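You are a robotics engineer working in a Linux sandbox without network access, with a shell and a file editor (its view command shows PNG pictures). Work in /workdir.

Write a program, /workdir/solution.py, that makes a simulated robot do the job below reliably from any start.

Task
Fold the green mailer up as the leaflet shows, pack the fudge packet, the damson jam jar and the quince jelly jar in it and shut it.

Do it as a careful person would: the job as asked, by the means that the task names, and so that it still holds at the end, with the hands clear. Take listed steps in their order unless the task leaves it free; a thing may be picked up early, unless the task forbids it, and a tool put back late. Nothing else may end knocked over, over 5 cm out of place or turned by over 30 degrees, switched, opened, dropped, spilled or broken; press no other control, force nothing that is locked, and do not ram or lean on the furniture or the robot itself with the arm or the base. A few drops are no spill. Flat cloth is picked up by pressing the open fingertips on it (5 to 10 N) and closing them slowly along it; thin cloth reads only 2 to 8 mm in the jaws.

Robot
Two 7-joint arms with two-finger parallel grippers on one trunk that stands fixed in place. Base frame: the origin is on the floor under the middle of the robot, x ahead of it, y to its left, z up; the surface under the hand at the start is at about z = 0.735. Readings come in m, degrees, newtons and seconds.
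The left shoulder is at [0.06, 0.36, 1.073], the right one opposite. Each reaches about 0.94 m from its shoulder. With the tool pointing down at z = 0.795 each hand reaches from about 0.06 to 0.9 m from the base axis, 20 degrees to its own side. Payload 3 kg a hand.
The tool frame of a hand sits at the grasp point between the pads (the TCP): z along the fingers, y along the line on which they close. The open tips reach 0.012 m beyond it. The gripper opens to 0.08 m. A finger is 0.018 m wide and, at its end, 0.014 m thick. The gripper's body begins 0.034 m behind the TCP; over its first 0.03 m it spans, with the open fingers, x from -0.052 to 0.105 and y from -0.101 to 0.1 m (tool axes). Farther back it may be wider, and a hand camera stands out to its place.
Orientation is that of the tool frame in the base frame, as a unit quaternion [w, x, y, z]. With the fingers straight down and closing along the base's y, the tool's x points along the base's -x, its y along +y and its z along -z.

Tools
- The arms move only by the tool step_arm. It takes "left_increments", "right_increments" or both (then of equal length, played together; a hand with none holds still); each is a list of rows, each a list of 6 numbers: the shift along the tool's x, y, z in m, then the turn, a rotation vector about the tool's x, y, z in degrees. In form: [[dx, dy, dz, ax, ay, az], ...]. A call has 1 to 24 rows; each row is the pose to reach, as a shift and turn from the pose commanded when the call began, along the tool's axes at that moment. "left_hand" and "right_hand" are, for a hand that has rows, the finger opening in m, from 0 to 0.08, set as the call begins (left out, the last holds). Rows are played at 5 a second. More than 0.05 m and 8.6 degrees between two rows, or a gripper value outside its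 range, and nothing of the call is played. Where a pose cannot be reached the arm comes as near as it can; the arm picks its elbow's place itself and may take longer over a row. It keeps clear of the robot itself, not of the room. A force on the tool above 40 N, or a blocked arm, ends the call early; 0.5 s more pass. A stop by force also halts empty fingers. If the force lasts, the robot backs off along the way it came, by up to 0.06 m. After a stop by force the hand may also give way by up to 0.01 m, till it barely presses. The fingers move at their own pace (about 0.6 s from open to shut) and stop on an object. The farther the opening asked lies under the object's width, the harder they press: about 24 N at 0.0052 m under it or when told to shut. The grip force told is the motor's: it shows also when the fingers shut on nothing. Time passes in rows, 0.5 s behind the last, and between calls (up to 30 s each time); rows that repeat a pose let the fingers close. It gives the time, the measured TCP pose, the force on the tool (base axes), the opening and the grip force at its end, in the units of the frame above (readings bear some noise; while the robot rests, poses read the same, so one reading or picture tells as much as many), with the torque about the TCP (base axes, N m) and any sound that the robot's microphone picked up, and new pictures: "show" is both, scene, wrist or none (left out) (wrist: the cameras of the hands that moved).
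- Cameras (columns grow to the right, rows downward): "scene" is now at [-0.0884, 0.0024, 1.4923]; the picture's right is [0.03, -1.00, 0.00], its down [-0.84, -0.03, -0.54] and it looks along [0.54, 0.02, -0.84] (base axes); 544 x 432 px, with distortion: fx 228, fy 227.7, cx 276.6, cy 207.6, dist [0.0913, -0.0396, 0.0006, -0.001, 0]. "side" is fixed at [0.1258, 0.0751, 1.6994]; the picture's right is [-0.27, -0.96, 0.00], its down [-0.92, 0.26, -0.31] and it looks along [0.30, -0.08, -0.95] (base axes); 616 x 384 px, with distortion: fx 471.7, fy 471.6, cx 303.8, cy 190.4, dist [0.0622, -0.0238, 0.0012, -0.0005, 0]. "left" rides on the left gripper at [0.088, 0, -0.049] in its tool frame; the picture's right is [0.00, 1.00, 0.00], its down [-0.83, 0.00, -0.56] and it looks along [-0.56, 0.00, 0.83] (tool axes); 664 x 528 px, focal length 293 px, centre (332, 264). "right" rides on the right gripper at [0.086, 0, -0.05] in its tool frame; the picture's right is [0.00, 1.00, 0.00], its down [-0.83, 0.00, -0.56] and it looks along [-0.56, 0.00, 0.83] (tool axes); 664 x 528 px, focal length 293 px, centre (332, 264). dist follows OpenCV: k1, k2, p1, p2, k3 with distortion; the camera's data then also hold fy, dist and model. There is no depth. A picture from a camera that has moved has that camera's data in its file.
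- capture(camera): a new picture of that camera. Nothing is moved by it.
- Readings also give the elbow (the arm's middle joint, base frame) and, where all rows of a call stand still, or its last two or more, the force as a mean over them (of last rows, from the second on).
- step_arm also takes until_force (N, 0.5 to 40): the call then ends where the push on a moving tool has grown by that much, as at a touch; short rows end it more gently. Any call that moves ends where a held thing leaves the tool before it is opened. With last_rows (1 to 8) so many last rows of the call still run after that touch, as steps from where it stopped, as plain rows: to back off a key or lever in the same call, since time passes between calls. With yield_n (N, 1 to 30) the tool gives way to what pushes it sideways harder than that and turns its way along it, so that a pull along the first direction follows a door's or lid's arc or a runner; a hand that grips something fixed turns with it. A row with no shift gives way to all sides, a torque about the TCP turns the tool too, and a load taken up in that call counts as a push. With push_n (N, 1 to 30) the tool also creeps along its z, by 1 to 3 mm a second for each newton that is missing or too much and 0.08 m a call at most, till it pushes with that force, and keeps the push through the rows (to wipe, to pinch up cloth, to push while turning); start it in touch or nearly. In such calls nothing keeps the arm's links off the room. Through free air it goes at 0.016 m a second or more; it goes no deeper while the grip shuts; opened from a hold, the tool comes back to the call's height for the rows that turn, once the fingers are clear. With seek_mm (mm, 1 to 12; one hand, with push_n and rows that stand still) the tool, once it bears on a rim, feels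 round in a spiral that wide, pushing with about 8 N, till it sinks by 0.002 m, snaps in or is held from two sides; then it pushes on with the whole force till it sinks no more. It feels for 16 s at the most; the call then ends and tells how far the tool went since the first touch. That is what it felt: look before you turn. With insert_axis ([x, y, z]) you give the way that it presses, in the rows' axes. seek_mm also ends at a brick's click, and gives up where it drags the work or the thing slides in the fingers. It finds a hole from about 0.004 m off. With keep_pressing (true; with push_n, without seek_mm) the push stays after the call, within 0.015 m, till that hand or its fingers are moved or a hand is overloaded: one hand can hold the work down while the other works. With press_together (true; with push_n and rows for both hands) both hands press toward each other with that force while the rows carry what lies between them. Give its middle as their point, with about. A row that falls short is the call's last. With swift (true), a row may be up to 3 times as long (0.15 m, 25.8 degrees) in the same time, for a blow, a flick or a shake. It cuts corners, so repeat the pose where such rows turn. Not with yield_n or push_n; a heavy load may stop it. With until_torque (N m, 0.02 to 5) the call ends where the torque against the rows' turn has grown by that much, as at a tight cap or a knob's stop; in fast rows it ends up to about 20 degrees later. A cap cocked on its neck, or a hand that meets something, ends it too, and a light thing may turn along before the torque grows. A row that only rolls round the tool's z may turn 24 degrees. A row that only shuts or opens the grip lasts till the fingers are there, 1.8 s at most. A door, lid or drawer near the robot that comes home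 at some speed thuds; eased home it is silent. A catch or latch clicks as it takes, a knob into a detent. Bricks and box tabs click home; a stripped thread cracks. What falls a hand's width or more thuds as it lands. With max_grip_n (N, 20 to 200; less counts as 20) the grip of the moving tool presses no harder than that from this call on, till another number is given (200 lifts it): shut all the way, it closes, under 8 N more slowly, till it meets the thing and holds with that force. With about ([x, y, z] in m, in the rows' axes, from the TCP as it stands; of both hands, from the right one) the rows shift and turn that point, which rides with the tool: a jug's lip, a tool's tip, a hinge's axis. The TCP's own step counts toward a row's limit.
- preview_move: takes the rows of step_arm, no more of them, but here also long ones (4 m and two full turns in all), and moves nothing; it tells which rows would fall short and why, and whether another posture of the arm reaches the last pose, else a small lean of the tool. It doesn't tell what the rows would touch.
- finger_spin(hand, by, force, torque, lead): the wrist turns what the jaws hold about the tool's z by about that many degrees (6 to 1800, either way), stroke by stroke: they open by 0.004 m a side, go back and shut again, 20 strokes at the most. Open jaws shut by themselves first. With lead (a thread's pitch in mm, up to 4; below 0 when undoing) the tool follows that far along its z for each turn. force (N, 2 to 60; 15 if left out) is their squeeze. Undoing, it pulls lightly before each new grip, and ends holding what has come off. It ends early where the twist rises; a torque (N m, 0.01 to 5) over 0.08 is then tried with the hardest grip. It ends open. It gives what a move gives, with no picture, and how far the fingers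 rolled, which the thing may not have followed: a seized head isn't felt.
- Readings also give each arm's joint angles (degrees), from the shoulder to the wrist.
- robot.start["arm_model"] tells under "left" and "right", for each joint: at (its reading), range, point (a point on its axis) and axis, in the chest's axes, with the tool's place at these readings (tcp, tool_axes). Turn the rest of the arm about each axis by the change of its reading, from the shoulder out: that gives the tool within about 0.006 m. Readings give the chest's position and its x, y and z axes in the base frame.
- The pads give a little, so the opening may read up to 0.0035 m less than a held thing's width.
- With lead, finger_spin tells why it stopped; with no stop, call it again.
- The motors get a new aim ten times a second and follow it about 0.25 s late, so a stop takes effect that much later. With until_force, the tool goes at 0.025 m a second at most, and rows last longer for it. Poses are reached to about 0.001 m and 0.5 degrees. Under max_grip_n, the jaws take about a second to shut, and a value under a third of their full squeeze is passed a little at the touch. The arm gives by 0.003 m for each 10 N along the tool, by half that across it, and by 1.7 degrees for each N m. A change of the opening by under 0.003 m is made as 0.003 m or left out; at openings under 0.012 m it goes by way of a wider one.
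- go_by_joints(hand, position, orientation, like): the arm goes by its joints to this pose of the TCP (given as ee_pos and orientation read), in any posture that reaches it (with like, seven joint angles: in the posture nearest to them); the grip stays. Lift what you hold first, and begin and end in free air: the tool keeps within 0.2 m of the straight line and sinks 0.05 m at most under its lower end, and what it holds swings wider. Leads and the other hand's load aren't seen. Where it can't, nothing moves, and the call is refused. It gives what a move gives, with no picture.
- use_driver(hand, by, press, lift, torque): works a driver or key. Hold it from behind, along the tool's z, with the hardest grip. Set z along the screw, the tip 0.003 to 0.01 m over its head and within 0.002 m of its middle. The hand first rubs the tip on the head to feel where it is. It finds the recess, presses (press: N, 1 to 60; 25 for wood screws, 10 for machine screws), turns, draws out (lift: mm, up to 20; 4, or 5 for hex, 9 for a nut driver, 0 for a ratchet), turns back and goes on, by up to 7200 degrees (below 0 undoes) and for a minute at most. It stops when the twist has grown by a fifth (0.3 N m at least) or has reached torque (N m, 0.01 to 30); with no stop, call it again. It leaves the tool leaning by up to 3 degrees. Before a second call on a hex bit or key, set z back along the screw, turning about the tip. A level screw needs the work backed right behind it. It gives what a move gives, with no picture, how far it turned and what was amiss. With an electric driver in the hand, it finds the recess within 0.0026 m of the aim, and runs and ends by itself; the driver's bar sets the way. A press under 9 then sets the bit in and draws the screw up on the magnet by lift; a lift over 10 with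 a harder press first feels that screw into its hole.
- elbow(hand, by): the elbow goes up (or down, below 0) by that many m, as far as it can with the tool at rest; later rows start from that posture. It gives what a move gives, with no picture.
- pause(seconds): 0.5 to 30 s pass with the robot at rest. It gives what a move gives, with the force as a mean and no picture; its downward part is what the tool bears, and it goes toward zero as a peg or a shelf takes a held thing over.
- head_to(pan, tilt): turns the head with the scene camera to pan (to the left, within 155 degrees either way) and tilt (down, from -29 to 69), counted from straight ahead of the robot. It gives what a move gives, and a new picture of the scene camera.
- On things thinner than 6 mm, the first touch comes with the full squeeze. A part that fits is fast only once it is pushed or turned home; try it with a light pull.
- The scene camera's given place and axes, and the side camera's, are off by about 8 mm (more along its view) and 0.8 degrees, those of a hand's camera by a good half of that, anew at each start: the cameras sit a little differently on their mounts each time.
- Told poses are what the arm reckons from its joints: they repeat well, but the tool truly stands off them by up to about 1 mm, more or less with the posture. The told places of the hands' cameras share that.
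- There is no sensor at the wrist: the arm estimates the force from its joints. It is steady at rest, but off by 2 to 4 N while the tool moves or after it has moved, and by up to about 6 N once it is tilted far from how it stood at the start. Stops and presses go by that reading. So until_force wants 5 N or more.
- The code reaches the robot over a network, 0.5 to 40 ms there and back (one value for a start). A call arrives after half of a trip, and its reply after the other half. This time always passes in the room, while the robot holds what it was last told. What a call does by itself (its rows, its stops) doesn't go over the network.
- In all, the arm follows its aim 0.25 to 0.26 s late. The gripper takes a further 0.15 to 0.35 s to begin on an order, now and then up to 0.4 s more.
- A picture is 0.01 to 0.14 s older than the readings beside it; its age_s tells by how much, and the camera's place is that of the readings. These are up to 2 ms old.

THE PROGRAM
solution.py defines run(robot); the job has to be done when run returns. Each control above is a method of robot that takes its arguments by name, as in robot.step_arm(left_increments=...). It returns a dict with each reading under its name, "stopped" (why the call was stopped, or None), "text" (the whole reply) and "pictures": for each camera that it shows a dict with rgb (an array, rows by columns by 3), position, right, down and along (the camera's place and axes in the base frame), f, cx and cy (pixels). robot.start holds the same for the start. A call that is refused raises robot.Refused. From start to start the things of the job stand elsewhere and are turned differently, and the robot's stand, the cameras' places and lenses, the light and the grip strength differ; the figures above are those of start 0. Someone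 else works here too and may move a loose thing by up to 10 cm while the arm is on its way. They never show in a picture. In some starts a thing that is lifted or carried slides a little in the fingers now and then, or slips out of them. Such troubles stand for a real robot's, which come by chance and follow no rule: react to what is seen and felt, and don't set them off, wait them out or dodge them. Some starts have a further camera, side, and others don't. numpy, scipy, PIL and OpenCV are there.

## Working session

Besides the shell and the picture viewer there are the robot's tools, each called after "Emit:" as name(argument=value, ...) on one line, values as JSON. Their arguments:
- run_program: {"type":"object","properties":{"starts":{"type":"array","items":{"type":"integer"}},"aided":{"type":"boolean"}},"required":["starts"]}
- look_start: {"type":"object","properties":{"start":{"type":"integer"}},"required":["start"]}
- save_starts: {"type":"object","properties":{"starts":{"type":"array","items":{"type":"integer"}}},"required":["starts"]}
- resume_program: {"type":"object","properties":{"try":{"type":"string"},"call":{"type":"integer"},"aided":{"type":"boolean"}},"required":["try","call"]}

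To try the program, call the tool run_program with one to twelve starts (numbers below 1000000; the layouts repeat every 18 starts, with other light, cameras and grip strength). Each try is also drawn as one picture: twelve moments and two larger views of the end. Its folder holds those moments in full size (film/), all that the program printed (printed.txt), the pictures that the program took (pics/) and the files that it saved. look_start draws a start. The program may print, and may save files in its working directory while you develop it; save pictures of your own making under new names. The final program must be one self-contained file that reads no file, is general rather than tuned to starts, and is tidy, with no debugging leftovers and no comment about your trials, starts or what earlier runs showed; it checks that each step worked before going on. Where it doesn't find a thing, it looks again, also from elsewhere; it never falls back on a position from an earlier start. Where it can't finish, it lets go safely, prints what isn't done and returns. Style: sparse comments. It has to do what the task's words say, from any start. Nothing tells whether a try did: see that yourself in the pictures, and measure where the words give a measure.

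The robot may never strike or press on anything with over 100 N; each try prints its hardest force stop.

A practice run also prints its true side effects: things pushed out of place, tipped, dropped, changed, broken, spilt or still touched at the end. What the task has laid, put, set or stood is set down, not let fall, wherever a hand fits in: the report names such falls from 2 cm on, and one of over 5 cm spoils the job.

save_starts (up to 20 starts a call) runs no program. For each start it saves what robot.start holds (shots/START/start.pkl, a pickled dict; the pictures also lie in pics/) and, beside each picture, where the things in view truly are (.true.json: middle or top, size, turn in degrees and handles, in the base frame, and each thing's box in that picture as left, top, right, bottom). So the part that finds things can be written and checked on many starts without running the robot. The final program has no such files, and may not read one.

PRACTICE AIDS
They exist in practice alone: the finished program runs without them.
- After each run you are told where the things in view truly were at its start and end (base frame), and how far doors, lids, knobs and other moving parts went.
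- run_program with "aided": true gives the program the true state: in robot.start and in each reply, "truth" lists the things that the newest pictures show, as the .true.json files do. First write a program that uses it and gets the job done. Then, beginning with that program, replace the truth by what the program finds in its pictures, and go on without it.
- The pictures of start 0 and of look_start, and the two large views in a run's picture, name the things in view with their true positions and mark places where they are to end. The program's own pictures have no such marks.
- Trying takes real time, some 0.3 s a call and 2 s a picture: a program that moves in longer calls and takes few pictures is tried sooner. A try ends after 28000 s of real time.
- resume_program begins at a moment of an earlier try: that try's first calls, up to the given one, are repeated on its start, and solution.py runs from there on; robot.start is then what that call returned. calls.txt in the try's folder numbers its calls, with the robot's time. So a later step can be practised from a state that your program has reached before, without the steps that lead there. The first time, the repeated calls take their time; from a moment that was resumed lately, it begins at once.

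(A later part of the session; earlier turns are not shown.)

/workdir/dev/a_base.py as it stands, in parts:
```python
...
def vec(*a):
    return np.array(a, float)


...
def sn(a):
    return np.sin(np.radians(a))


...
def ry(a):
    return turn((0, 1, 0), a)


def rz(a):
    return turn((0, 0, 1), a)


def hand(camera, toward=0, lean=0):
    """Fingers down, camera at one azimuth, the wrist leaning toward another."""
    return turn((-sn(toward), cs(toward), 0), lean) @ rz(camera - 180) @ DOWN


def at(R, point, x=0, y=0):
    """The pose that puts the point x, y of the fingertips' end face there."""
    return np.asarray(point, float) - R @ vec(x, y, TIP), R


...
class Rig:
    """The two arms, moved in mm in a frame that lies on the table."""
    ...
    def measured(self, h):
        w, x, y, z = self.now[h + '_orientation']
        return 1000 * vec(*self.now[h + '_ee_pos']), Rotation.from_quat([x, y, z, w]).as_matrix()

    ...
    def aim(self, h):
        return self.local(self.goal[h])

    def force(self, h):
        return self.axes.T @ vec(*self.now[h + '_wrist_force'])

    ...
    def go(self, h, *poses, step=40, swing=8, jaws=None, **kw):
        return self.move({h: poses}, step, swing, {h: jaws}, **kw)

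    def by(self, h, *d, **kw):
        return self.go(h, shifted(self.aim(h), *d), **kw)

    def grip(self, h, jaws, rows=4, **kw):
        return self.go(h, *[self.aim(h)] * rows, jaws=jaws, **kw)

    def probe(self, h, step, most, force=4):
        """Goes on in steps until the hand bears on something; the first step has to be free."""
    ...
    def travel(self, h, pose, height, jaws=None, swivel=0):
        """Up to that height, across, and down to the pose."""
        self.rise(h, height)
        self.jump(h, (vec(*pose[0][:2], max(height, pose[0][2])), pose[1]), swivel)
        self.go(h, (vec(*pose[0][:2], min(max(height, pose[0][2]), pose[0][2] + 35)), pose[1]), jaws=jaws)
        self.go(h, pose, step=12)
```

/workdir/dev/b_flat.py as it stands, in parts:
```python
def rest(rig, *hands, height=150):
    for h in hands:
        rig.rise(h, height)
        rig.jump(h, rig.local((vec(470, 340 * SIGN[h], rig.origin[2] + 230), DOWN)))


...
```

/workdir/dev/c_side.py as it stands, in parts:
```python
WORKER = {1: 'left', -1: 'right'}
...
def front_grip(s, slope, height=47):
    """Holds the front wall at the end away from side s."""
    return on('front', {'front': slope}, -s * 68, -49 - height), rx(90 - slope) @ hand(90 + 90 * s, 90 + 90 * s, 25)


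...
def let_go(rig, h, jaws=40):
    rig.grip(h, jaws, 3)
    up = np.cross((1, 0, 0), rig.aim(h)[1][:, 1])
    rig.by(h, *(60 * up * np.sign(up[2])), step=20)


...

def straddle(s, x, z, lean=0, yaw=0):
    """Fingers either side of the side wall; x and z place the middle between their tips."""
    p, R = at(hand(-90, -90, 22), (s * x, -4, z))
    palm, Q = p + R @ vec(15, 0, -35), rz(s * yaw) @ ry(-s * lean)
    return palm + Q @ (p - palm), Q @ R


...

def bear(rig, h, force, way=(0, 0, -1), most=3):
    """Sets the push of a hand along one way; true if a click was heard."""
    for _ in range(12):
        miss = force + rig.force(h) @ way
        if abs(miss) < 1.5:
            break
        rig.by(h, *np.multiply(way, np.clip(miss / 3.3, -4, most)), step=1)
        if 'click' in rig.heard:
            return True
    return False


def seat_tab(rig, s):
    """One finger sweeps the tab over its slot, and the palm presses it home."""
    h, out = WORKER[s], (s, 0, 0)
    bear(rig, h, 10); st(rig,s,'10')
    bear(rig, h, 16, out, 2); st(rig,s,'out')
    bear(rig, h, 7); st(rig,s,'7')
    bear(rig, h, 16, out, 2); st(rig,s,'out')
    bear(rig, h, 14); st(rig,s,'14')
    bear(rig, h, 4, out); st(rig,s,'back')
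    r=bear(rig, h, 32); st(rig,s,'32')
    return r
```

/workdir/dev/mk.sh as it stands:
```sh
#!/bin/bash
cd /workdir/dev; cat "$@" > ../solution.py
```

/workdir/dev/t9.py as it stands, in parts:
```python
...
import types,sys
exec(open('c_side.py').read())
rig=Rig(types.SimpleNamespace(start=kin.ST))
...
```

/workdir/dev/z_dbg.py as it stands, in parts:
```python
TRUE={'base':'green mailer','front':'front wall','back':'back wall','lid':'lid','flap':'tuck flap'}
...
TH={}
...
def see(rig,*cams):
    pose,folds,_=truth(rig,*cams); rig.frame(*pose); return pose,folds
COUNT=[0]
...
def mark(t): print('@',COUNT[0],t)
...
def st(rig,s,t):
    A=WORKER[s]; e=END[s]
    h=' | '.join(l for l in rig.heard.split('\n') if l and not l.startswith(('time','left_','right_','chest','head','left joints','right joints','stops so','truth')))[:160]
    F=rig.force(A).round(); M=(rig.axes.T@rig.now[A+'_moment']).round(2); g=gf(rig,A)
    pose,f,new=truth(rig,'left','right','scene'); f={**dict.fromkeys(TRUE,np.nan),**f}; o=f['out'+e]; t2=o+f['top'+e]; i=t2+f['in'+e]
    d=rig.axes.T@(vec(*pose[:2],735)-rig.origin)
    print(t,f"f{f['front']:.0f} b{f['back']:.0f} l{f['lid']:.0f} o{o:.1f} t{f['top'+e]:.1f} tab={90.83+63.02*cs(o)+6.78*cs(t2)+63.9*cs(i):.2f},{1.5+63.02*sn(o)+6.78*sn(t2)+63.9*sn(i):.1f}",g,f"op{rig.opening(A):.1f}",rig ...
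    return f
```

```bash
cd /workdir/runs; for r in 093 094 096 097; do echo "== $r"; cut -c1-200 ${r}_start4/printed.txt | head -24; done; sed -n '/^def run/,$p' 093_start4/solution.py;  sed -n '/^def run/,$p' 097_start4/solution.py
```

```text
== 093
28 f80 b90 l3 o90.4 t76.2 tab=84.58,2.2 g=10.6 op12.4 [-87. -19.  41.] [-2.  4. 27.] [-0.31  0.02  0.06] box0,-0,-0.0 
open f80 b84 l2 o90.3 t73.5 tab=83.32,2.5 g=0.3 op18.3 [-88. -19.  41.] [ 1. -1.  2.] [0.13 0.26 0.09] box-2,-9,-3.6 
20 f81 b82 l2 o90.4 t78.7 tab=83.40,1.9 g=0.4 op18.4 [-87. -21.  39.] [-1.  1. 21.] [-0.5   0.37  0.05] box-2,-9,-3.4 
27 f81 b85 l1 o90.4 t80.0 tab=83.26,1.8 g=1.1 CLICK op18.5 [-87. -21.  39.] [-2.  3. 26.] [-0.68  0.32  0.02] box-1,-9,-3.4 heard: click
33 f81 b86 l1 o90.4 t83.2 tab=83.32,1.4 g=1.6 op18.6 [-87. -21.  39.] [-3.  4. 31.] [-0.82  0.33  0.07] box-1,-9,-3.2 
== 094
19 f80 b80 l0 o89.1 t77.6 tab=72.48,3.5 g=1.0 op19.0 [-86. -19.  41.] [ 1. -3. 11.] [-0.07  0.12  0.11] box-1,1,0.4 
9 f80 b80 l0 o89.6 t70.8 tab=79.87,3.1 g=19.1 op12.4 [-87. -19.  41.] [ 1. -2. 12.] [-0.35  0.11  0.05] box0,-2,-1.3 
ease f80 b80 l0 o89.6 t70.7 tab=79.98,3.1 g=18.9 op12.3 [-87. -19.  41.] [ 0. -2. 12.] [-0.37  0.11  0.03] box0,-2,-1.5 
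ease f80 b80 l0 o89.6 t70.4 tab=80.55,3.1 g=18.1 op12.0 [-87. -18.  42.] [-1. -0. 11.] [-0.22  0.28  0.  ] box0,-2,-1.6 
ease f80 b80 l0 o89.8 t70.2 tab=82.89,3.0 g=13.4 op10.9 [-87. -18.  42.] [-1. -1. 10.] [-0.2   0.26 -0.01] box1,-3,-2.1 
ease f80 b80 l0 o89.9 t70.6 tab=84.55,2.9 g=6.7 op10.2 [-88. -18.  42.] [-1. -1.  8.] [-0.14  0.14 -0.09] box1,-2,-1.9 
ease f80 b80 l0 o89.9 t70.6 tab=84.55,2.9 g=6.4 op10.2 [-88. -18.  42.] [-1. -1.  8.] [-0.16  0.17 -0.08] box1,-2,-1.9 
ease f80 b80 l0 o89.9 t70.6 tab=84.55,2.9 g=6.5 op10.2 [-88. -18.  42.] [-1. -1.  8.] [-0.15  0.18 -0.06] box1,-2,-1.9 
32 f80 b80 l0 o89.9 t73.6 tab=84.44,2.5 g=6.8 op10.4 [-87. -18.  41.] [-4.  5. 30.] [-0.37  0.33 -0.12] box1,-2,-2.0 
open f80 b80 l0 o89.8 t71.7 tab=83.28,2.8 g=0.0 op17.7 [-88. -18.  41.] [ 0. -1.  2.] [ 0.25  0.21 -0.01] box0,1,-0.0 
end f80 b80 l0 o89.7 t78.0 tab=83.31,2.1 g=0.0 op17.7 [-87. -21.  40.] [-2.  1. 32.] [-0.83 -0.01 -0.06] box1,-0,0.3 
@ 318 seated
== 096
hooked f87 b80 l0 o90.3 t99.2 tab=45.89,12.0 g=0.8 op64.0 [ 87. -13.  46.] [-2. -1.  2.] [-0.18 -0.18  0.18] box-0,2,-0.5 
 front=87 back=80 fearL=89 outL=90 topL=82 inL=98 fearR=90 bearR=90 outR=90 topR=99 inR=44 |-0,2,-0.5 t6
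@ 379 hooked
26 f87 b80 l0 o89.1 t92.8 tab=65.62,3.4 g=2.0 op26.7 [ 86. -12.  46.] [-5. -0.  1.] [-0.01 -0.05  0.01] box1,1,-0.8 
  MSG stopped in row 4 (left hand): the held thing left the tool; the commanded pose is now the measured one
  l p=[ 87 -12 45] F=[-2 0 0] o=9 q=[  5  33  24 122  -3  47 -147]
  r p=[-337  11 230] F=[ 0 -1 1] o=26 q=[ 2 -14  0 152  0 42  2]
9 f87 b88 l-0 o90.0 t68.2 tab=84.53,3.1 g=33.9 op9.1 [ 87. -12.  45.] [-2. -0.  0.] [-0.19 -0.27  0.09] box-0,0,-0.1 stopped in row 4 (left hand): the held thing left the tool; the commanded pose is n
@ 391 clamped
32 f87 b88 l-0 o90.3 t68.7 tab=84.50,3.0 g=34.2 op9.2 [ 87. -13.  45.] [ 2.  8. 32.] [-0.18 -0.23  0.21] box-1,-0,-0.1 
open f87 b88 l-0 o89.0 t69.4 tab=70.17,5.0 g=0.8 op18.4 [ 87. -13.  44.] [-2.  0.  0.] [-0.18 -0.19  0.04] box3,-1,0.5 
again f87 b88 l-0 o89.0 t82.9 tab=70.30,3.3 g=6.8 op18.8 [ 86. -14.  40.] [ 3.  6. 31.] [-0.69 -0.25  0.16] box2,-2,0.7 
further back f87 b88 l-0 o89.0 t82.9 tab=70.30,3.3 g=5.7 op18.6 [86.  5. 39.] [ 4.  1. 32.] [-0.61 -0.22  0.  ] box2,17,1.2 
@ 414 seated
== 097
hooked f87 b88 l0 o90.4 t99.3 tab=43.67,13.6 g=0.2 op64.0 [ 87. -22.  48.] [-2.  1.  3.] [-0.27 -0.09  0.19] box0,2,-0.4 T6 
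@ 377 hooked
26 f87 b88 l0 o89.1 t97.7 tab=63.65,3.5 g=2.5 op26.6 [ 86. -22.  48.] [-5.  1.  1.] [-0.22 -0.2   0.12] box2,2,-0.6 T6 
19 f87 b88 l-0 o88.9 t83.7 tab=66.85,4.2 g=1.2 op19.2 [ 87. -22.  47.] [-1.  0.  1.] [-0.21 -0.13  0.03] box3,1,0.4 T0 
  MSG stopped in row 3 (left hand): the held thing left the tool; the commanded pose is now the measured one
  l p=[ 88 -22 48] F=[-1 1 2] o=14 q=[  5  34  24 120  -3  48 -148]
  r p=[-337  10 230] F=[ 2 -1 2] o=26 q=[ 3 -14  0 152  0 42  2]
13 f87 b88 l-0 o89.9 t73.7 tab=75.32,3.2 g=5.0 op13.8 [ 88. -22.  48.] [-1.  1.  2.] [-0.15  0.08  0.08] box2,1,0.2 T0 stopped in row 3 (left hand): the held thing left the tool; the commanded pose is
  MSG stopped in row 2 (left hand): the held thing left the tool; the commanded pose is now the measured one
  l p=[ 88 -23 47] F=[-1 0 1] o=14 q=[  5  34  24 120  -3  48 -148]
  r p=[-337  10 230] F=[ 1 -2 2] o=26 q=[ 3 -14  0 152  0 42  2]
down f87 b88 l-0 o89.6 t73.7 tab=75.77,3.2 g=4.5 op13.6 [ 88. -23.  47.] [-1.  0.  1.] [-0.21  0.03  0.03] box2,1,0.2 T0 stopped in row 2 (left hand): the held thing left the tool; the commanded pose 
  MSG stopped in row 4 (left hand): the held thing left the tool; the commanded pose is now the measured one
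  l p=[ 88 -23 47] F=[-1 0 1] o=12 q=[  5  34  24 120  -3  48 -148]
  r p=[-337  10 230] F=[ 1 -2 2] o=26 q=[ 3 -14  0 152  0 42  2]
9 f87 b88 l-0 o89.7 t70.3 tab=81.56,3.0 g=2.4 op11.6 [ 88. -23.  47.] [-1.  0.  1.] [-0.18 -0.18  0.14] box1,1,0.4 T0 stopped in row 4 (left hand): the held thing left the tool; the commanded pose is 
@ 401 clamped
32 f87 b88 l-0 o90.2 t71.1 tab=84.52,2.8 g=35.9 op9.2 [ 87. -23.  44.] [ 3.  9. 30.] [-0.64 -0.31  0.24] box-0,0,0.5 T0 
open f87 b88 l-0 o89.8 t69.7 tab=83.03,3.0 g=0.1 op18.1 [ 87. -23.  44.] [-0.  1.  2.] [-0.28 -0.03  0.15] box-0,-0,0.5 T0 
again f87 b88 l-0 o90.2 t70.3 tab=82.88,2.9 g=0.0 op18.1 [ 86. -28.  39.] [ 1.  1. 32.] [-0.77  0.23  0.29] box-1,-3,0.3 T3 
further back f87 b88 l-0 o90.0 t70.7 tab=82.54,2.9 g=0.0 op18.1 [ 85. -10.  39.] [ 2. -1. 34.] [-0.63 -0.21  0.01] box-2,15,0.4 T0 
@ 428 seated
def run(robot):
    rig=Rig(robot); COUNT[0]=313; s=-1; A,B=WORKER[s],WORKER[-s]; _,f=see(rig,"left","right","scene")
    S=lambda t: st(rig,s,t)
    def press(n):
        for i in range(7):
            e=n-np.linalg.norm(rig.force(A))
            if abs(e)<1.5: break
            rig.by(A,0,0,-np.clip(e/3.2,-4,3),step=1)
            if 'click' in rig.heard: return True
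    press(28); S('28')
    rig.grip(A,18,6); S('open')
    press(20); S('20')
    press(27); S('27')
    press(33); S('33')
def run(robot):
    rig=Rig(robot); COUNT[0]=367; s=1; A,B=WORKER[s],WORKER[-s]; _,f=see(rig,"left","right","scene")
    hook(rig,s,straddle(s,87.5,36,0,-18)); st(rig,s,'hooked'); mark('hooked')
    rig.grip(A,26); st(rig,s,'26')
    let_go(rig,B,26); rest(rig,B); rig.grip(A,19); st(rig,s,'19'); rig.grip(A,13.5); st(rig,s,'13')
    rig.by(A,0,0,-4,step=2); st(rig,s,'down'); rig.grip(A,9.5); st(rig,s,'9'); mark('clamped')
    ok=press_tab(rig,s); mark('seated')
    if not ok: return
    rig.grip(A,40); rig.by(A,0,-30,75,step=15); rest(rig,A); look(rig,'done','left','right','scene'); mark('two')
```

```bash
cd /workdir/dev; python - <<'E'
import re
s=open('c_side.py').read()
a=s.index('def straddle'); b=s.index('def bear')
s=s[:a]+'''def straddle(s, x, z, lean=0, y=-18):
    """Fingers either side of the side wall; x and z place the middle between their tips."""
    return at(ry(-s * lean) @ hand(-90, -90, 22) @ rz(-s * lean), (s * x, y, z))


def hook(rig, s, last, y=-18):
    """The inner finger draws the inner wall over the ears and down."""
    h = WORKER[s]
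    rig.travel(h, straddle(s, 212, 107, y=y), 200, 64, 25)
    rig.go(h, *[straddle(s, x, z, y=y) for x, z in ((129, 107), (112, 101), (102, 88), (98, 73), (94, 58), (88, 50))],
           last, step=10)


'''+s[b:s.index('def seat_tab')]
open('c_side.py','w').write(s)
z=open('z_dbg.py').read()
z=z.replace('''print(t,f"f{f['front']:.0f} b{f['back']:.0f} l{f['lid']:.0f} o{o:.1f} t{f['top'+e]:.1f} tab=''','''q=lambda k:'?'*(TRUE[k] not in new)
    print(t,f"f{f['front']:.0f}{q('front')} b{f['back']:.0f}{q('back')} l{f['lid']:.0f} o{o:.1f}{q('out'+e)} t{f['top'+e]:.1f}{q('top'+e)} tab{q('in'+e)}=''')
open('z_dbg.py','w').write(z)
E
cat > m7.py <<'E'
def run(robot):
    rig=Rig(robot); COUNT[0]=367; s=1; A,B=WORKER[s],WORKER[-s]; _,f=see(rig,"left","right","scene")
    S=lambda t: st(rig,s,t)
    rig.go(B,front_grip(s,89),step=3); see(rig,"left","right","scene")
    hook(rig,s,straddle(s,87.5,38,0,0),0); S('hooked'); mark('hooked')
    rig.grip(A,26); let_go(rig,B,26); rest(rig,B); S('26')
    rig.grip(A,0); rig.grip(A,0);  S('shut'); mark('shut')
    rig.probe(A,(0,0,-2),12,12); print(); bear(rig,A,25); S('25'); mark('pressed')
    down=[*map(float,rig.aim(A)[1].T@vec(0,0,-1))]
    try:
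        rig.grip(A,14,12,push_n=30,insert_axis=down)
    except robot.Refused as w:
        print(w); rig.grip(A,14,12,push_n=30)
    S('open'); mark('open')
E
./mk.sh a_base.py z_dbg.py b_flat.py c_side.py m7.py; tail -3 ../runs/095_start4/calls.txt | cut -c1-200
```

```text
446 523.5 s capture
447 523.5 s capture
448 523.5 s capture
```

Emit:
resume_program(try="095_start4", call=367, aided=true)

```text
start 4: the program ran to its end; ended at 498 s after 38 calls; force stops 0; side effects: treat fudge broken; treat box right side is still touched; treat box right inner is still touched; picture: runs/099_start4/film.png
truly, at the start (base frame, m): green mailer middle [0.458, 0.042, 0.736], turned 40.0 degrees; fudge packet middle [0.344, -0.242, 0.744], turned 117.0 degrees; green mailer inside top [0.455, 0.046, 0.738], turned 40.0 degrees; damson jam jar middle [0.414, 0.286, 0.755], turned -87.0 degrees; quince jelly jar middle [0.563, 0.285, 0.755], turned -8.0 degrees; green mailer left front ear middle [0.424, -0.088, 0.736], turned to -0.0 degrees (shut 90.0, open 0.0); green mailer left outer wall middle [0.363, -0.036, 0.736], turned to -0.0 degrees (shut 90.0, open 0.0); green mailer left wall top middle [0.336, -0.058, 0.736], turned to -0.0 degrees (shut 90.0, open 0.0); green mailer left inner wall middle [0.31, -0.079, 0.736], turned to -0.0 degrees (shut 90.0, open 0.0); green mailer front wall middle [0.509, -0.019, 0.736], turned to 0.0 degrees (shut 90.0, open 0.0); green mailer right inner wall middle [0.605, 0.164, 0.736], turned to -0.0 degrees (shut 90.0, open 0.0); green mailer left back ear middle [0.324, 0.034, 0.736], turned to 0.0 degrees (shut 90.0, open 0.0); green mailer right wall top middle [0.579, 0.143, 0.736], turned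 to -0.0 degrees (shut 90.0, open 0.0); green mailer right lid wing middle [0.435, 0.23, 0.736], turned to 0.0 degrees (shut 90.0, open 0.0); green mailer right back ear middle [0.491, 0.173, 0.736], turned to 0.0 degrees (shut 90.0, open 0.0); green mailer back wall middle [0.406, 0.105, 0.736], turned to -0.0 degrees (shut 90.0, open 0.0)
truly, at the end (base frame, m): green mailer middle [0.468, -0.003, 0.736], turned 92.0 degrees; fudge packet middle [0.42, -0.44, 0.744], turned -180.0 degrees; damson jam jar middle [0.381, 0.47, 0.755], turned -87.0 degrees; quince jelly jar middle [0.5, 0.47, 0.755], turned -8.0 degrees; green mailer right inner wall middle [0.466, 0.074, 0.771], turned to 90.0 degrees (shut 90.0, open 0.0); green mailer right outer wall middle [0.466, 0.087, 0.768], turned to 90.4 degrees (shut 90.0, open 0.0); green mailer right wall top middle [0.466, 0.084, 0.8], turned to 78.0 degrees (shut 90.0, open 0.0); green mailer right front ear middle [0.495, 0.085, 0.767], turned to 90.1 degrees (shut 90.0, open 0.0); green mailer right back ear middle [0.437, 0.083, 0.767], turned to 90.0 degrees (shut 90.0, open 0.0); green mailer right lid wing middle [0.413, 0.098, 0.846], turned to 1.3 degrees (shut 90.0, open 0.0); green mailer front wall middle [0.519, -0.002, 0.768], turned to 87.3 degrees (shut 90.0, open 0.0); green mailer back wall middle [0.418, -0.004, 0.768], turned to 87.8 degrees (shut 90.0, open 0.0); green mailer lid middle [0.415, -0.005, 0.847], turned to 0.3 degrees (shut 90.0, open 0.0); green mailer left wall top middle [0.471, -0.091, 0.8], turned to 82.8 degrees (shut 90.0, open 0.0); green mailer left outer wall middle [0.471, -0.094, 0.768], turned to 89.6 degrees (shut 90.0, open 0.0); green mailer tuck flap middle [0.413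, -0.005, 0.922], turned to 0.1 degrees (shut 90.0, open 0.0)
truly, parts that move: green mailer left front ear turns from 90 (shut) to 0 (open) degrees: -0 at the start, -0 to 89.4 on the way, 89.4 at the end; green mailer left outer wall turns from 90 (shut) to 0 (open) degrees: -0 at the start, -0 to 89.6 on the way, 89.6 at the end; green mailer left wall top turns from 90 (shut) to 0 (open) degrees: -0 at the start, -0 to 82.8 on the way, 82.8 at the end; green mailer left inner wall turns from 90 (shut) to 0 (open) degrees: -0 at the start, -0 to -0 on the way, -0 at the end; green mailer front wall turns from 90 (shut) to 0 (open) degrees: 0 at the start, 0 to 87.3 on the way, 87.3 at the end; green mailer right inner wall turns from 90 (shut) to 0 (open) degrees: -0 at the start, -0 to 90 on the way, 90 at the end; green mailer left back ear turns from 90 (shut) to 0 (open) degrees: 0 at the start, 0 to 0 on the way, 0 at the end; green mailer right wall top turns from 90 (shut) to 0 (open) degrees: -0 at the start, -0 to 99.4 on the way, 78 at the end
hooked f87 b88 l0 o90.4 t99.4 tab=41.28,15.6 g=0.6 op64.0 [87. -5. 50.] [-2. -0.  3.] [-0.15  0.12  0.2 ] box-1,1,0.6 T0 
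@ 381 hooked
26 f87 b88 l0 o89.3 t91.9 tab=54.63,8.1 g=1.1 op26.4 [87. -5. 49.] [-0. -1.  1.] [0.01 0.04 0.05] box7,3,-1.7 T0 
shut f87 b88 l0 o90.4 t79.4 tab=70.10,3.3 g=32.5 op15.1 [87. -6. 50.] [1. 0. 4.] [-0.07  0.61  0.05] box3,0,-0.2 T0 
@ 394 shut
   probe 6.2   probe 12.7
25 f87 b88 l0 o90.4 t78.1 tab=70.90,3.3 g=32.0 op14.9 [87. -6. 49.] [ 5.  6. 24.] [-0.3   0.55  0.02] box2,-0,-0.1 T0 
@ 401 pressed
open f87 b88 l0 o90.4 t78.0 tab=70.90,3.3 g=17.4 op16.4 [86. -7. 44.] [ 3.  5. 29.] [-0.34  0.09  0.13] box2,-0,-0.1 T0 
@ 405 open
```

```bash
cd /workdir/dev; python - <<'E'
s=open('c_side.py').read()
s=s.replace("def straddle(s, x, z, lean=0, y=-18):","def straddle(s, x, z, lean=0, y=-18, tilt=22):").replace("hand(-90, -90, 22) @ rz(-s * lean)","hand(-90, -90, tilt) @ rz(-s * lean * sn(tilt) / sn(22))")
s=s.replace("def hook(rig, s, last, y=-18):","def hook(rig, s, last, y=-18, tilt=22):").replace("y=y)","y=y, tilt=tilt)")
open('c_side.py','w').write(s)
E
cat > m7.py <<'E'
def run(robot):
    rig=Rig(robot); COUNT[0]=367; s=1; A,B=WORKER[s],WORKER[-s]; _,f=see(rig,"left","right","scene")
    S=lambda t: st(rig,s,t)
    rig.go(B,front_grip(s,89),step=3); see(rig,"left","right","scene")
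    hook(rig,s,straddle(s,87.5,25,0,-14,3),-14,3); S('hooked'); mark('hooked')
    rig.grip(A,26); let_go(rig,B,26); rest(rig,B); S('26')
    rig.grip(A,0); rig.grip(A,0);  S('shut'); mark('shut')
    rig.probe(A,(0,0,-1),12,12); print(); bear(rig,A,25); S('25'); mark('pressed')
    rig.grip(A,14,12,push_n=30)
    S('open'); mark('open')
E
./mk.sh a_base.py z_dbg.py b_flat.py c_side.py m7.py
```

```text
(no output)
```

Emit:
resume_program(try="095_start4", call=367, aided=true)

```text
start 4: the program crashed; ended at 501 s after 40 calls; force stops 1, the hardest at 77 N; side effects: treat fudge broken; treat box right side is still touched; treat box right inner is still touched; treat box right roll is still touched; picture: runs/100_start4/film.png
truly, at the start (base frame, m): green mailer middle [0.458, 0.042, 0.736], turned 40.0 degrees; fudge packet middle [0.344, -0.242, 0.744], turned 117.0 degrees; green mailer inside top [0.455, 0.046, 0.738], turned 40.0 degrees; damson jam jar middle [0.414, 0.286, 0.755], turned -87.0 degrees; quince jelly jar middle [0.563, 0.285, 0.755], turned -8.0 degrees; green mailer left front ear middle [0.424, -0.088, 0.736], turned to -0.0 degrees (shut 90.0, open 0.0); green mailer left outer wall middle [0.363, -0.036, 0.736], turned to -0.0 degrees (shut 90.0, open 0.0); green mailer left wall top middle [0.336, -0.058, 0.736], turned to -0.0 degrees (shut 90.0, open 0.0); green mailer left inner wall middle [0.31, -0.079, 0.736], turned to -0.0 degrees (shut 90.0, open 0.0); green mailer front wall middle [0.509, -0.019, 0.736], turned to 0.0 degrees (shut 90.0, open 0.0); green mailer right inner wall middle [0.605, 0.164, 0.736], turned to -0.0 degrees (shut 90.0, open 0.0); green mailer left back ear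 middle [0.324, 0.034, 0.736], turned to 0.0 degrees (shut 90.0, open 0.0); green mailer right wall top middle [0.579, 0.143, 0.736], turned to -0.0 degrees (shut 90.0, open 0.0); green mailer right lid wing middle [0.435, 0.23, 0.736], turned to 0.0 degrees (shut 90.0, open 0.0); green mailer right back ear middle [0.491, 0.173, 0.736], turned to 0.0 degrees (shut 90.0, open 0.0); green mailer back wall middle [0.406, 0.105, 0.736], turned to -0.0 degrees (shut 90.0, open 0.0)
truly, at the end (base frame, m): green mailer middle [0.47, -0.003, 0.737], turned 92.0 degrees; fudge packet middle [0.42, -0.44, 0.744], turned -180.0 degrees; damson jam jar middle [0.381, 0.47, 0.755], turned -87.0 degrees; quince jelly jar middle [0.5, 0.47, 0.755], turned -8.0 degrees; green mailer right front ear middle [0.495, 0.086, 0.767], turned to 89.4 degrees (shut 90.0, open 0.0); green mailer right inner wall middle [0.467, 0.078, 0.771], turned to 100.1 degrees (shut 90.0, open 0.0); green mailer right outer wall middle [0.466, 0.088, 0.768], turned to 89.4 degrees (shut 90.0, open 0.0); green mailer right wall top middle [0.466, 0.085, 0.801], turned to 73.0 degrees (shut 90.0, open 0.0); green mailer right back ear middle [0.438, 0.083, 0.767], turned to 89.4 degrees (shut 90.0, open 0.0); green mailer front wall middle [0.52, -0.001, 0.768], turned to 87.4 degrees (shut 90.0, open 0.0); green mailer right lid wing middle [0.414, 0.097, 0.846], turned to 1.3 degrees (shut 90.0, open 0.0); green mailer back wall middle [0.42, -0.005, 0.768], turned to 87.9 degrees (shut 90.0, open 0.0); green mailer lid middle [0.417, -0.005, 0.847], turned to 0.2 degrees (shut 90.0, open 0.0); green mailer left wall top middle [0.474, -0.091, 0.8], turned to 82.6 degrees (shut 90.0, open 0.0);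 green mailer left outer wall middle [0.474, -0.094, 0.768], turned to 89.6 degrees (shut 90.0, open 0.0); green mailer tuck flap middle [0.415, -0.005, 0.922], turned to 0.1 degrees (shut 90.0, open 0.0)
truly, parts that move: green mailer left front ear turns from 90 (shut) to 0 (open) degrees: -0 at the start, -0 to 89.4 on the way, 89.4 at the end; green mailer left outer wall turns from 90 (shut) to 0 (open) degrees: -0 at the start, -0 to 89.6 on the way, 89.6 at the end; green mailer left wall top turns from 90 (shut) to 0 (open) degrees: -0 at the start, -0 to 82.6 on the way, 82.6 at the end; green mailer left inner wall turns from 90 (shut) to 0 (open) degrees: -0 at the start, -0 to -0 on the way, -0 at the end; green mailer front wall turns from 90 (shut) to 0 (open) degrees: 0 at the start, 0 to 87.4 on the way, 87.4 at the end; green mailer right inner wall turns from 90 (shut) to 0 (open) degrees: -0 at the start, -0 to 111.3 on the way, 100.1 at the end; green mailer left back ear turns from 90 (shut) to 0 (open) degrees: 0 at the start, 0 to 0 on the way, 0 at the end; green mailer right wall top turns from 90 (shut) to 0 (open) degrees: -0 at the start, -0 to 99.2 on the way, 73 at the end
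hooked f87 b88 l0 o90.3 t99.2 tab=49.48,9.5 g=0.1 op64.0 [ 87. -15.  37.] [-1. -0.  3.] [-0.06  0.01  0.  ] box-1,1,0.5 T1 
@ 381 hooked
26 f87 b88 l0 o89.0 t97.9 tab=60.75,4.7 g=0.7 op26.3 [ 87. -15.  37.] [-1.  0.  1.] [-0.07 -0.2  -0.03] box8,3,-1.7 T0 
shut f87 b88 l0 o90.0 t68.8 tab=84.51,3.1 g=35.9 op9.1 [ 88. -15.  38.] [0. 2. 5.] [-0.19 -0.13  0.01] box0,1,0.2 T0 
@ 394 shut
   probe 2.9   probe 8.0   probe 5.4   probe 11.3   probe 13.2
25 f87 b88 l0 o90.2 t69.8 tab=84.57,2.9 g=35.6 op9.2 [ 87. -16.  37.] [ 2.  5. 24.] [-0.51 -0.12  0.13] box-1,-1,0.6 T0 
@ 406 pressed
  MSG stopped in row 1 (left hand): the force on the tool passed its limit at 77 N (the readings are from after the stop); the commanded pose is now the measured one
  l p=[ 88 -17 34] F=[0 0 3] o=19 q=[ 18  29  13 133 -13  22 -136]
  r p=[-335  9 230] F=[ 2 -1 -1] o=26 q=[ 3 -14  0 152  0 42  3]
Traceback (most recent call last):
  File "solution.py", line 553, in run
    rig.grip(A,14,12,push_n=30)
    ~~~~~~~~^^^^^^^^^^^^^^^^^^^
  File "solution.py", line 195, in grip
    return self.go(h, *[self.aim(h)] * rows, jaws=jaws, **kw)
           ~~~~~~~^^^^^^^^^^^^^^^^^^^^^^^^^^^^^^^^^^^^^^^^^^^
  File "solution.py", line 189, in go
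    return self.move({h: poses}, step, swing, {h: jaws}, **kw)
           ~~~~~~~~~^^^^^^^^^^^^^^^^^^^^^^^^^^^^^^^^^^^^^^^^^^
  File "solution.py", line 180, in move
    raise Trouble('the arm met something')
<run_path>.Trouble: the arm met something
```

```bash
cd /workdir/dev; cat > m7.py <<'E'
def run(robot):
    rig=Rig(robot); COUNT[0]=394; s=1; A,B=WORKER[s],WORKER[-s]; _,f=see(rig,"left","right","scene")
    S=lambda t: st(rig,s,t)
    rig.grip(A,15,6); rig.goal[A]=rig.measured(A); S('15')
    p0,R0=rig.aim(A); piv=vec(p0[0],p0[1],68)
    for l in (3,5,7,8.5,10):
        Q=ry(-s*l); rig.go(A,(piv+Q@(p0-piv),Q@R0),step=1,swing=1); S(f'lean{l}')
        if rig.now[A+'_grip_force']>4: break
    mark('lean')
    for F in (10,18,26,33):
        c=bear(rig,A,F); S(f'{F}')
        if c: break
E
./mk.sh a_base.py z_dbg.py b_flat.py c_side.py m7.py
```

```text
(no output)
```

Emit:
resume_program(try="100_start4", call=394, aided=true)

```text
start 4: the program ran to its end; ended at 506 s after 33 calls; force stops 0; side effects: treat fudge broken; treat box right side is still touched; treat box right inner is still touched; treat box right roll is still touched; picture: runs/101_start4/film.png
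truly, at the start (base frame, m): green mailer middle [0.458, 0.042, 0.736], turned 40.0 degrees; fudge packet middle [0.344, -0.242, 0.744], turned 117.0 degrees; green mailer inside top [0.455, 0.046, 0.738], turned 40.0 degrees; damson jam jar middle [0.414, 0.286, 0.755], turned -87.0 degrees; quince jelly jar middle [0.563, 0.285, 0.755], turned -8.0 degrees; green mailer left front ear middle [0.424, -0.088, 0.736], turned to -0.0 degrees (shut 90.0, open 0.0); green mailer left outer wall middle [0.363, -0.036, 0.736], turned to -0.0 degrees (shut 90.0, open 0.0); green mailer left wall top middle [0.336, -0.058, 0.736], turned to -0.0 degrees (shut 90.0, open 0.0); green mailer left inner wall middle [0.31, -0.079, 0.736], turned to -0.0 degrees (shut 90.0, open 0.0); green mailer front wall middle [0.509, -0.019, 0.736], turned to 0.0 degrees (shut 90.0, open 0.0); green mailer right inner wall middle [0.605, 0.164, 0.736], turned to -0.0 degrees (shut 90.0, open 0.0); green mailer left back ear middle [0.324, 0.034, 0.736], turned to 0.0 degrees (shut 90.0, open 0.0); green mailer right wall top middle [0.579, 0.143, 0.736], turned to -0.0 degrees (shut 90.0, open 0.0); green mailer right lid wing middle [0.435, 0.23, 0.736], turned to 0.0 degrees (shut 90.0, open 0.0); green mailer right back ear middle [0.491, 0.173, 0.736], turned to 0.0 degrees (shut 90.0, open 0.0); green mailer back wall middle [0.406, 0.105, 0.736], turned to -0.0 degrees (shut 90.0, open 0.0)
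truly, at the end (base frame, m): green mailer middle [0.468, -0.002, 0.736], turned 92.0 degrees; fudge packet middle [0.42, -0.44, 0.744], turned -180.0 degrees; damson jam jar middle [0.381, 0.47, 0.755], turned -87.0 degrees; quince jelly jar middle [0.5, 0.47, 0.755], turned -8.0 degrees; green mailer right front ear middle [0.494, 0.087, 0.767], turned to 90.0 degrees (shut 90.0, open 0.0); green mailer right inner wall middle [0.465, 0.079, 0.771], turned to 104.1 degrees (shut 90.0, open 0.0); green mailer right outer wall middle [0.465, 0.089, 0.768], turned to 90.4 degrees (shut 90.0, open 0.0); green mailer right wall top middle [0.465, 0.085, 0.801], turned to 70.4 degrees (shut 90.0, open 0.0); green mailer right back ear middle [0.436, 0.084, 0.767], turned to 90.0 degrees (shut 90.0, open 0.0); green mailer front wall middle [0.518, 0.0, 0.768], turned to 87.4 degrees (shut 90.0, open 0.0); green mailer right lid wing middle [0.412, 0.099, 0.846], turned to 1.3 degrees (shut 90.0, open 0.0); green mailer back wall middle [0.418, -0.004, 0.768], turned to 88.0 degrees (shut 90.0, open 0.0); green mailer lid middle [0.415, -0.004, 0.847], turned to 0.3 degrees (shut 90.0, open 0.0); green mailer left wall top middle [0.471, -0.09, 0.8], turned to 82.6 degrees (shut 90.0, open 0.0); green mailer left outer wall middle [0.471, -0.093, 0.768], turned to 89.6 degrees (shut 90.0, open 0.0); green mailer tuck flap middle [0.413, -0.004, 0.922], turned to 0.1 degrees (shut 90.0, open 0.0)
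truly, parts that move: green mailer left front ear turns from 90 (shut) to 0 (open) degrees: -0 at the start, -0 to 89.4 on the way, 89.4 at the end; green mailer left outer wall turns from 90 (shut) to 0 (open) degrees: -0 at the start, -0 to 89.6 on the way, 89.6 at the end; green mailer left wall top turns from 90 (shut) to 0 (open) degrees: -0 at the start, -0 to 82.6 on the way, 82.6 at the end; green mailer left inner wall turns from 90 (shut) to 0 (open) degrees: -0 at the start, -0 to -0 on the way, -0 at the end; green mailer front wall turns from 90 (shut) to 0 (open) degrees: 0 at the start, 0 to 87.4 on the way, 87.4 at the end; green mailer right inner wall turns from 90 (shut) to 0 (open) degrees: -0 at the start, -0 to 111.3 on the way, 104.1 at the end; green mailer left back ear turns from 90 (shut) to 0 (open) degrees: 0 at the start, 0 to 0 on the way, 0 at the end; green mailer right wall top turns from 90 (shut) to 0 (open) degrees: -0 at the start, -0 to 99.2 on the way, 70.4 at the end
15 f87 b88 l0 o89.5 t71.8 tab=78.28,3.1 g=2.7 op13.5 [ 88. -16.  37.] [-1.  0.  1.] [-0.06 -0.07 -0.06] box2,-0,-0.0 T0 
lean3 f87 b88 l0 o90.0 t71.0 tab=78.29,3.1 g=4.4 op14.0 [ 88. -16.  38.] [0. 0. 2.] [-0.25  0.07  0.05] box3,-0,0.1 T0 
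@ 405 lean
10 f87 b88 l0 o90.4 t70.3 tab=78.31,3.1 g=4.7 op14.2 [ 88. -16.  35.] [2. 0. 9.] [-0.22  0.05  0.1 ] box3,-0,0.1 T0 
18 f87 b88 l0 o90.4 t70.3 tab=78.31,3.1 g=4.8 op14.2 [ 88. -17.  34.] [ 4.  3. 17.] [-0.28  0.04  0.11] box3,-0,0.1 T0 
26 f87 b88 l0 o90.4 t70.4 tab=78.31,3.1 g=5.0 op14.2 [ 88. -17.  34.] [ 5.  6. 26.] [-0.5   0.05  0.11] box3,-0,0.1 T0 
33 f87 b88 l0 o90.4 t70.4 tab=78.31,3.1 g=4.3 op14.3 [ 88. -17.  34.] [ 7.  9. 33.] [-0.71  0.03  0.1 ] box3,-0,0.1 T0
```

```bash
cd /workdir/dev; cat > m7.py <<'E'
def run(robot):
    rig=Rig(robot); COUNT[0]=394; s=1; A,B=WORKER[s],WORKER[-s]; _,f=see(rig,"left","right","scene")
    S=lambda t: st(rig,s,t)
    rig.grip(A,17,6); rig.goal[A]=rig.measured(A); rig.by(A,0,0,-1.5); S('17')
    p0,R0=rig.aim(A); piv=vec(p0[0],p0[1],68)
    for l in (5,8,10,12,14):
        Q=ry(-s*l); rig.go(A,(piv+Q@(p0-piv),Q@R0),step=1,swing=1); S(f'lean{l}')
        if TH['right inner wall']['now']+TH['right wall top']['now']+TH['right outer wall']['now']>269.3: break
    mark('lean')
    for F in (10,18,26,33):
        c=bear(rig,A,F); S(f'{F}')
        if c: break
E
./mk.sh a_base.py z_dbg.py b_flat.py c_side.py m7.py
```

```text
(no output)
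```

Emit:
resume_program(try="100_start4", call=394, aided=true)

```text
start 4: the program crashed; ended at 505 s after 31 calls; force stops 0; side effects: treat fudge broken; treat box right inner is still touched; treat box flap is still touched; picture: runs/102_start4/film.png
truly, at the start (base frame, m): green mailer middle [0.458, 0.042, 0.736], turned 40.0 degrees; fudge packet middle [0.344, -0.242, 0.744], turned 117.0 degrees; green mailer inside top [0.455, 0.046, 0.738], turned 40.0 degrees; damson jam jar middle [0.414, 0.286, 0.755], turned -87.0 degrees; quince jelly jar middle [0.563, 0.285, 0.755], turned -8.0 degrees; green mailer left front ear middle [0.424, -0.088, 0.736], turned to -0.0 degrees (shut 90.0, open 0.0); green mailer left outer wall middle [0.363, -0.036, 0.736], turned to -0.0 degrees (shut 90.0, open 0.0); green mailer left wall top middle [0.336, -0.058, 0.736], turned to -0.0 degrees (shut 90.0, open 0.0); green mailer left inner wall middle [0.31, -0.079, 0.736], turned to -0.0 degrees (shut 90.0, open 0.0); green mailer front wall middle [0.509, -0.019, 0.736], turned to 0.0 degrees (shut 90.0, open 0.0); green mailer right inner wall middle [0.605, 0.164, 0.736], turned to -0.0 degrees (shut 90.0, open 0.0); green mailer left back ear middle [0.324, 0.034, 0.736], turned to 0.0 degrees (shut 90.0, open 0.0); green mailer right wall top middle [0.579, 0.143, 0.736], turned to -0.0 degrees (shut 90.0, open 0.0); green mailer right lid wing middle [0.435, 0.23, 0.736], turned to 0.0 degrees (shut 90.0, open 0.0); green mailer right back ear middle [0.491, 0.173, 0.736], turned to 0.0 degrees (shut 90.0, open 0.0); green mailer back wall middle [0.406, 0.105, 0.736], turned to -0.0 degrees (shut 90.0, open 0.0)
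truly, at the end (base frame, m): green mailer middle [0.469, 0.0, 0.736], turned 93.0 degrees; fudge packet middle [0.42, -0.44, 0.744], turned -180.0 degrees; damson jam jar middle [0.381, 0.47, 0.755], turned -87.0 degrees; quince jelly jar middle [0.5, 0.47, 0.755], turned -8.0 degrees; green mailer right front ear middle [0.493, 0.089, 0.767], turned to 89.5 degrees (shut 90.0, open 0.0); green mailer right inner wall middle [0.464, 0.084, 0.77], turned to 100.1 degrees (shut 90.0, open 0.0); green mailer right outer wall middle [0.464, 0.091, 0.768], turned to 89.7 degrees (shut 90.0, open 0.0); green mailer right wall top middle [0.464, 0.088, 0.8], turned to 79.5 degrees (shut 90.0, open 0.0); green mailer front wall middle [0.519, 0.003, 0.768], turned to 87.4 degrees (shut 90.0, open 0.0); green mailer right lid wing middle [0.418, 0.1, 0.846], turned to 1.3 degrees (shut 90.0, open 0.0); green mailer back wall middle [0.419, -0.002, 0.768], turned to 89.0 degrees (shut 90.0, open 0.0); green mailer lid middle [0.423, -0.002, 0.847], turned to 6.2 degrees (shut 90.0, open 0.0); green mailer left inner wall middle [0.473, -0.083, 0.77], turned to 96.7 degrees (shut 90.0, open 0.0); green mailer left wall top middle [0.474, -0.087, 0.8], turned to 82.6 degrees (shut 90.0, open 0.0); green mailer left outer wall middle [0.474, -0.09, 0.768], turned to 89.6 degrees (shut 90.0, open 0.0); green mailer tuck flap middle [0.43, -0.002, 0.922], turned to 0.9 degrees (shut 90.0, open 0.0)
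truly, parts that move: green mailer left front ear turns from 90 (shut) to 0 (open) degrees: -0 at the start, -0 to -0 on the way, -0 at the end; green mailer left outer wall turns from 90 (shut) to 0 (open) degrees: -0 at the start, -0 to 89.6 on the way, 89.6 at the end; green mailer left wall top turns from 90 (shut) to 0 (open) degrees: -0 at the start, -0 to 82.6 on the way, 82.6 at the end; green mailer left inner wall turns from 90 (shut) to 0 (open) degrees: -0 at the start, -0 to 96.7 on the way, 96.7 at the end; green mailer front wall turns from 90 (shut) to 0 (open) degrees: 0 at the start, 0 to 87.4 on the way, 87.4 at the end; green mailer right inner wall turns from 90 (shut) to 0 (open) degrees: -0 at the start, -0 to 111.3 on the way, 100.1 at the end; green mailer left back ear turns from 90 (shut) to 0 (open) degrees: 0 at the start, 0 to 0 on the way, 0 at the end; green mailer right wall top turns from 90 (shut) to 0 (open) degrees: -0 at the start, -0 to 79.5 on the way, 79.5 at the end
17 f87 b88 l0 o89.4 t72.5 tab=77.15,3.2 g=0.0 op17.3 [ 88. -15.  36.] [-0.  0.  1.] [-0.07  0.03  0.  ] box2,0,0.3 T0 
lean5 f87 b88 l0 o89.3 t73.5 tab=76.45,3.2 g=1.4 op16.7 [ 90. -16.  36.] [-1. -1.  1.] [ 0.11 -0.1   0.08] box5,0,0.3 T0 
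lean8 f87 b88 l2 o89.3 t73.6 tab=76.45,3.2 g=2.9 op17.3 [ 90. -16.  37.] [-3.  0.  3.] [-0.01  0.06  0.03] box6,-0,0.6 T0 the left forearm leant on something, up to 4 N
lean10 f87 b88 l3 o89.4 t73.2 tab=76.90,3.2 g=4.1 op17.7 [ 91. -16.  37.] [-5.  1.  3.] [-0.12 -0.02  0.02] box6,-0,0.6 T0 the left forearm leant on something, up to 8 N
lean12 f87 b88 l4 o89.4 t72.2 tab=77.82,3.2 g=3.8 op17.6 [ 92. -16.  38.] [-7.  1.  2.] [ 0.08 -0.22 -0.03] box7,-1,0.6 T0 the left forearm leant on something, up to 8 N
lean14 f87 b88 l6 o89.6 t70.4 tab=79.44,3.2 g=3.5 op17.5 [ 92. -16.  39.] [-8.  3. -0.] [ 0.06  0.12 -0.11] box7,-1,0.6 T1 the left forearm leant on something, up to 18 N
@ 422 lean
  MSG the left forearm leant on something, up to 21 N | stopped in row 3 (left hand): the held thing left the tool; the commanded pose is now the measured one
  l p=[ 94 -18 37] F=[-2 1 0] o=17 q=[ 28  29  6 127 -22  36 -125]
  r p=[-335  10 230] F=[ 2 -1 0] o=26 q=[ 3 -14  0 152  0 42  3]
  MSG the left forearm leant on something, up to 36 N | stopped in row 1 (left hand): the arm was blocked (forearm on something outside); the commanded pose is now the measured one
  l p=[ 93 -20 36] F=[-1 0 1] o=17 q=[ 28  29  6 127 -22  36 -125]
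  r p=[-335  9 230] F=[ 2 -1 0] o=26 q=[ 3 -14  0 152  0 42  3]
Traceback (most recent call last):
  File "solution.py", line 555, in run
    c=bear(rig,A,F); S(f'{F}')
  File "solution.py", line 539, in bear
    rig.by(h, *np.multiply(way, np.clip(miss / 3.3, -4, most)), step=1)
    ~~~~~~^^^^^^^^^^^^^^^^^^^^^^^^^^^^^^^^^^^^^^^^^^^^^^^^^^^^^^^^^^^^^
  File "solution.py", line 192, in by
    return self.go(h, shifted(self.aim(h), *d), **kw)
           ~~~~~~~^^^^^^^^^^^^^^^^^^^^^^^^^^^^^^^^^^^
  File "solution.py", line 189, in go
    return self.move({h: poses}, step, swing, {h: jaws}, **kw)
           ~~~~~~~~~^^^^^^^^^^^^^^^^^^^^^^^^^^^^^^^^^^^^^^^^^^
  File "solution.py", line 180, in move
    raise Trouble('the arm met something')
<run_path>.Trouble: the arm met something
```

```bash
cd /workdir/dev; cat > m7.py <<'E'
def run(robot):
    rig=Rig(robot); COUNT[0]=406; s=1; A,B=WORKER[s],WORKER[-s]; _,f=see(rig,"left","right","scene")
    S=lambda t: st(rig,s,t)
    for op in (9.0,9.8,10.6):
        bear(rig,A,28); S('28')
        rig.grip(A,op,8); S(f'op{op}')
        if rig.force(A)[2]<12: rig.goal[A]=rig.measured(A)
        c=bear(rig,A,30); S('30')
        if c: break
E
./mk.sh a_base.py z_dbg.py b_flat.py c_side.py m7.py
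```

```text
(no output)
```

Emit:
resume_program(try="100_start4", call=394, aided=true)

```text
start 4: the program ran to its end; ended at 502 s after 19 calls; force stops 0; side effects: treat fudge broken; treat box right side is still touched; treat box right inner is still touched; treat box right roll is still touched; picture: runs/103_start4/film.png
truly, at the start (base frame, m): green mailer middle [0.458, 0.042, 0.736], turned 40.0 degrees; fudge packet middle [0.344, -0.242, 0.744], turned 117.0 degrees; green mailer inside top [0.455, 0.046, 0.738], turned 40.0 degrees; damson jam jar middle [0.414, 0.286, 0.755], turned -87.0 degrees; quince jelly jar middle [0.563, 0.285, 0.755], turned -8.0 degrees; green mailer left front ear middle [0.424, -0.088, 0.736], turned to -0.0 degrees (shut 90.0, open 0.0); green mailer left outer wall middle [0.363, -0.036, 0.736], turned to -0.0 degrees (shut 90.0, open 0.0); green mailer left wall top middle [0.336, -0.058, 0.736], turned to -0.0 degrees (shut 90.0, open 0.0); green mailer left inner wall middle [0.31, -0.079, 0.736], turned to -0.0 degrees (shut 90.0, open 0.0); green mailer front wall middle [0.509, -0.019, 0.736], turned to 0.0 degrees (shut 90.0, open 0.0); green mailer right inner wall middle [0.605, 0.164, 0.736], turned to -0.0 degrees (shut 90.0, open 0.0); green mailer left back ear middle [0.324, 0.034, 0.736], turned to 0.0 degrees (shut 90.0, open 0.0); green mailer right wall top middle [0.579, 0.143, 0.736], turned to -0.0 degrees (shut 90.0, open 0.0); green mailer right lid wing middle [0.435, 0.23, 0.736], turned to 0.0 degrees (shut 90.0, open 0.0); green mailer right back ear middle [0.491, 0.173, 0.736], turned to 0.0 degrees (shut 90.0, open 0.0); green mailer back wall middle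 [0.406, 0.105, 0.736], turned to -0.0 degrees (shut 90.0, open 0.0)
truly, at the end (base frame, m): green mailer middle [0.47, -0.006, 0.737], turned 92.0 degrees; fudge packet middle [0.42, -0.44, 0.744], turned -180.0 degrees; damson jam jar middle [0.381, 0.47, 0.755], turned -87.0 degrees; quince jelly jar middle [0.5, 0.47, 0.755], turned -8.0 degrees; green mailer right front ear middle [0.494, 0.082, 0.767], turned to 89.5 degrees (shut 90.0, open 0.0); green mailer right outer wall middle [0.466, 0.085, 0.768], turned to 89.8 degrees (shut 90.0, open 0.0); green mailer right wall top middle [0.466, 0.081, 0.799], turned to 90.7 degrees (shut 90.0, open 0.0); green mailer front wall middle [0.519, -0.004, 0.768], turned to 89.3 degrees (shut 90.0, open 0.0); green mailer right lid wing middle [0.416, 0.094, 0.847], turned to 1.3 degrees (shut 90.0, open 0.0); green mailer back wall middle [0.42, -0.008, 0.768], turned to 89.2 degrees (shut 90.0, open 0.0); green mailer lid middle [0.42, -0.008, 0.847], turned to 0.3 degrees (shut 90.0, open 0.0); green mailer left inner wall middle [0.473, -0.09, 0.77], turned to 96.7 degrees (shut 90.0, open 0.0); green mailer left wall top middle [0.473, -0.094, 0.8], turned to 82.6 degrees (shut 90.0, open 0.0); green mailer left outer wall middle [0.473, -0.097, 0.768], turned to 89.6 degrees (shut 90.0, open 0.0); green mailer tuck flap middle [0.419, -0.008, 0.922], turned to 0.1 degrees (shut 90.0, open 0.0); green mailer left lid wing middle [0.424, -0.11, 0.847], turned to 0.0 degrees (shut 90.0, open 0.0)
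truly, parts that move: green mailer left front ear turns from 90 (shut) to 0 (open) degrees: -0 at the start, -0 to -0 on the way, -0 at the end; green mailer left outer wall turns from 90 (shut) to 0 (open) degrees: -0 at the start, -0 to 89.6 on the way, 89.6 at the end; green mailer left wall top turns from 90 (shut) to 0 (open) degrees: -0 at the start, -0 to 82.6 on the way, 82.6 at the end; green mailer left inner wall turns from 90 (shut) to 0 (open) degrees: -0 at the start, -0 to 96.7 on the way, 96.7 at the end; green mailer front wall turns from 90 (shut) to 0 (open) degrees: 0 at the start, 0 to 89.3 on the way, 89.3 at the end; green mailer right inner wall turns from 90 (shut) to 0 (open) degrees: -0 at the start, -0 to 111.2 on the way, 89.7 at the end; green mailer left back ear turns from 90 (shut) to 0 (open) degrees: 0 at the start, 0 to 0 on the way, 0 at the end; green mailer right wall top turns from 90 (shut) to 0 (open) degrees: -0 at the start, -0 to 90.7 on the way, 90.7 at the end
28 f87 b88 l0 o90.2 t70.3 tab=84.55,2.9 g=35.9 op9.2 [ 86. -17.  37.] [ 3.  6. 28.] [ 0.29 -0.12  0.08] box-1,-2,0.4 T0 
op9.0 f87 b88 l0 o89.9 t70.7 tab=84.54,2.9 g=3.5 op9.3 [ 87. -17.  37.] [ 0. -0.  1.] [-0.17 -0.01  0.06] box-1,-1,0.3 T0 
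30 f89 b89 l0 o89.8 t90.7 tab?=106.02,4.4 g=4.3 CLICK op9.6 [ 86. -17.  32.] [ 4.  6. 23.] [-0.55 -0.26  0.07] box-1,-2,0.3 T0 heard: click
```

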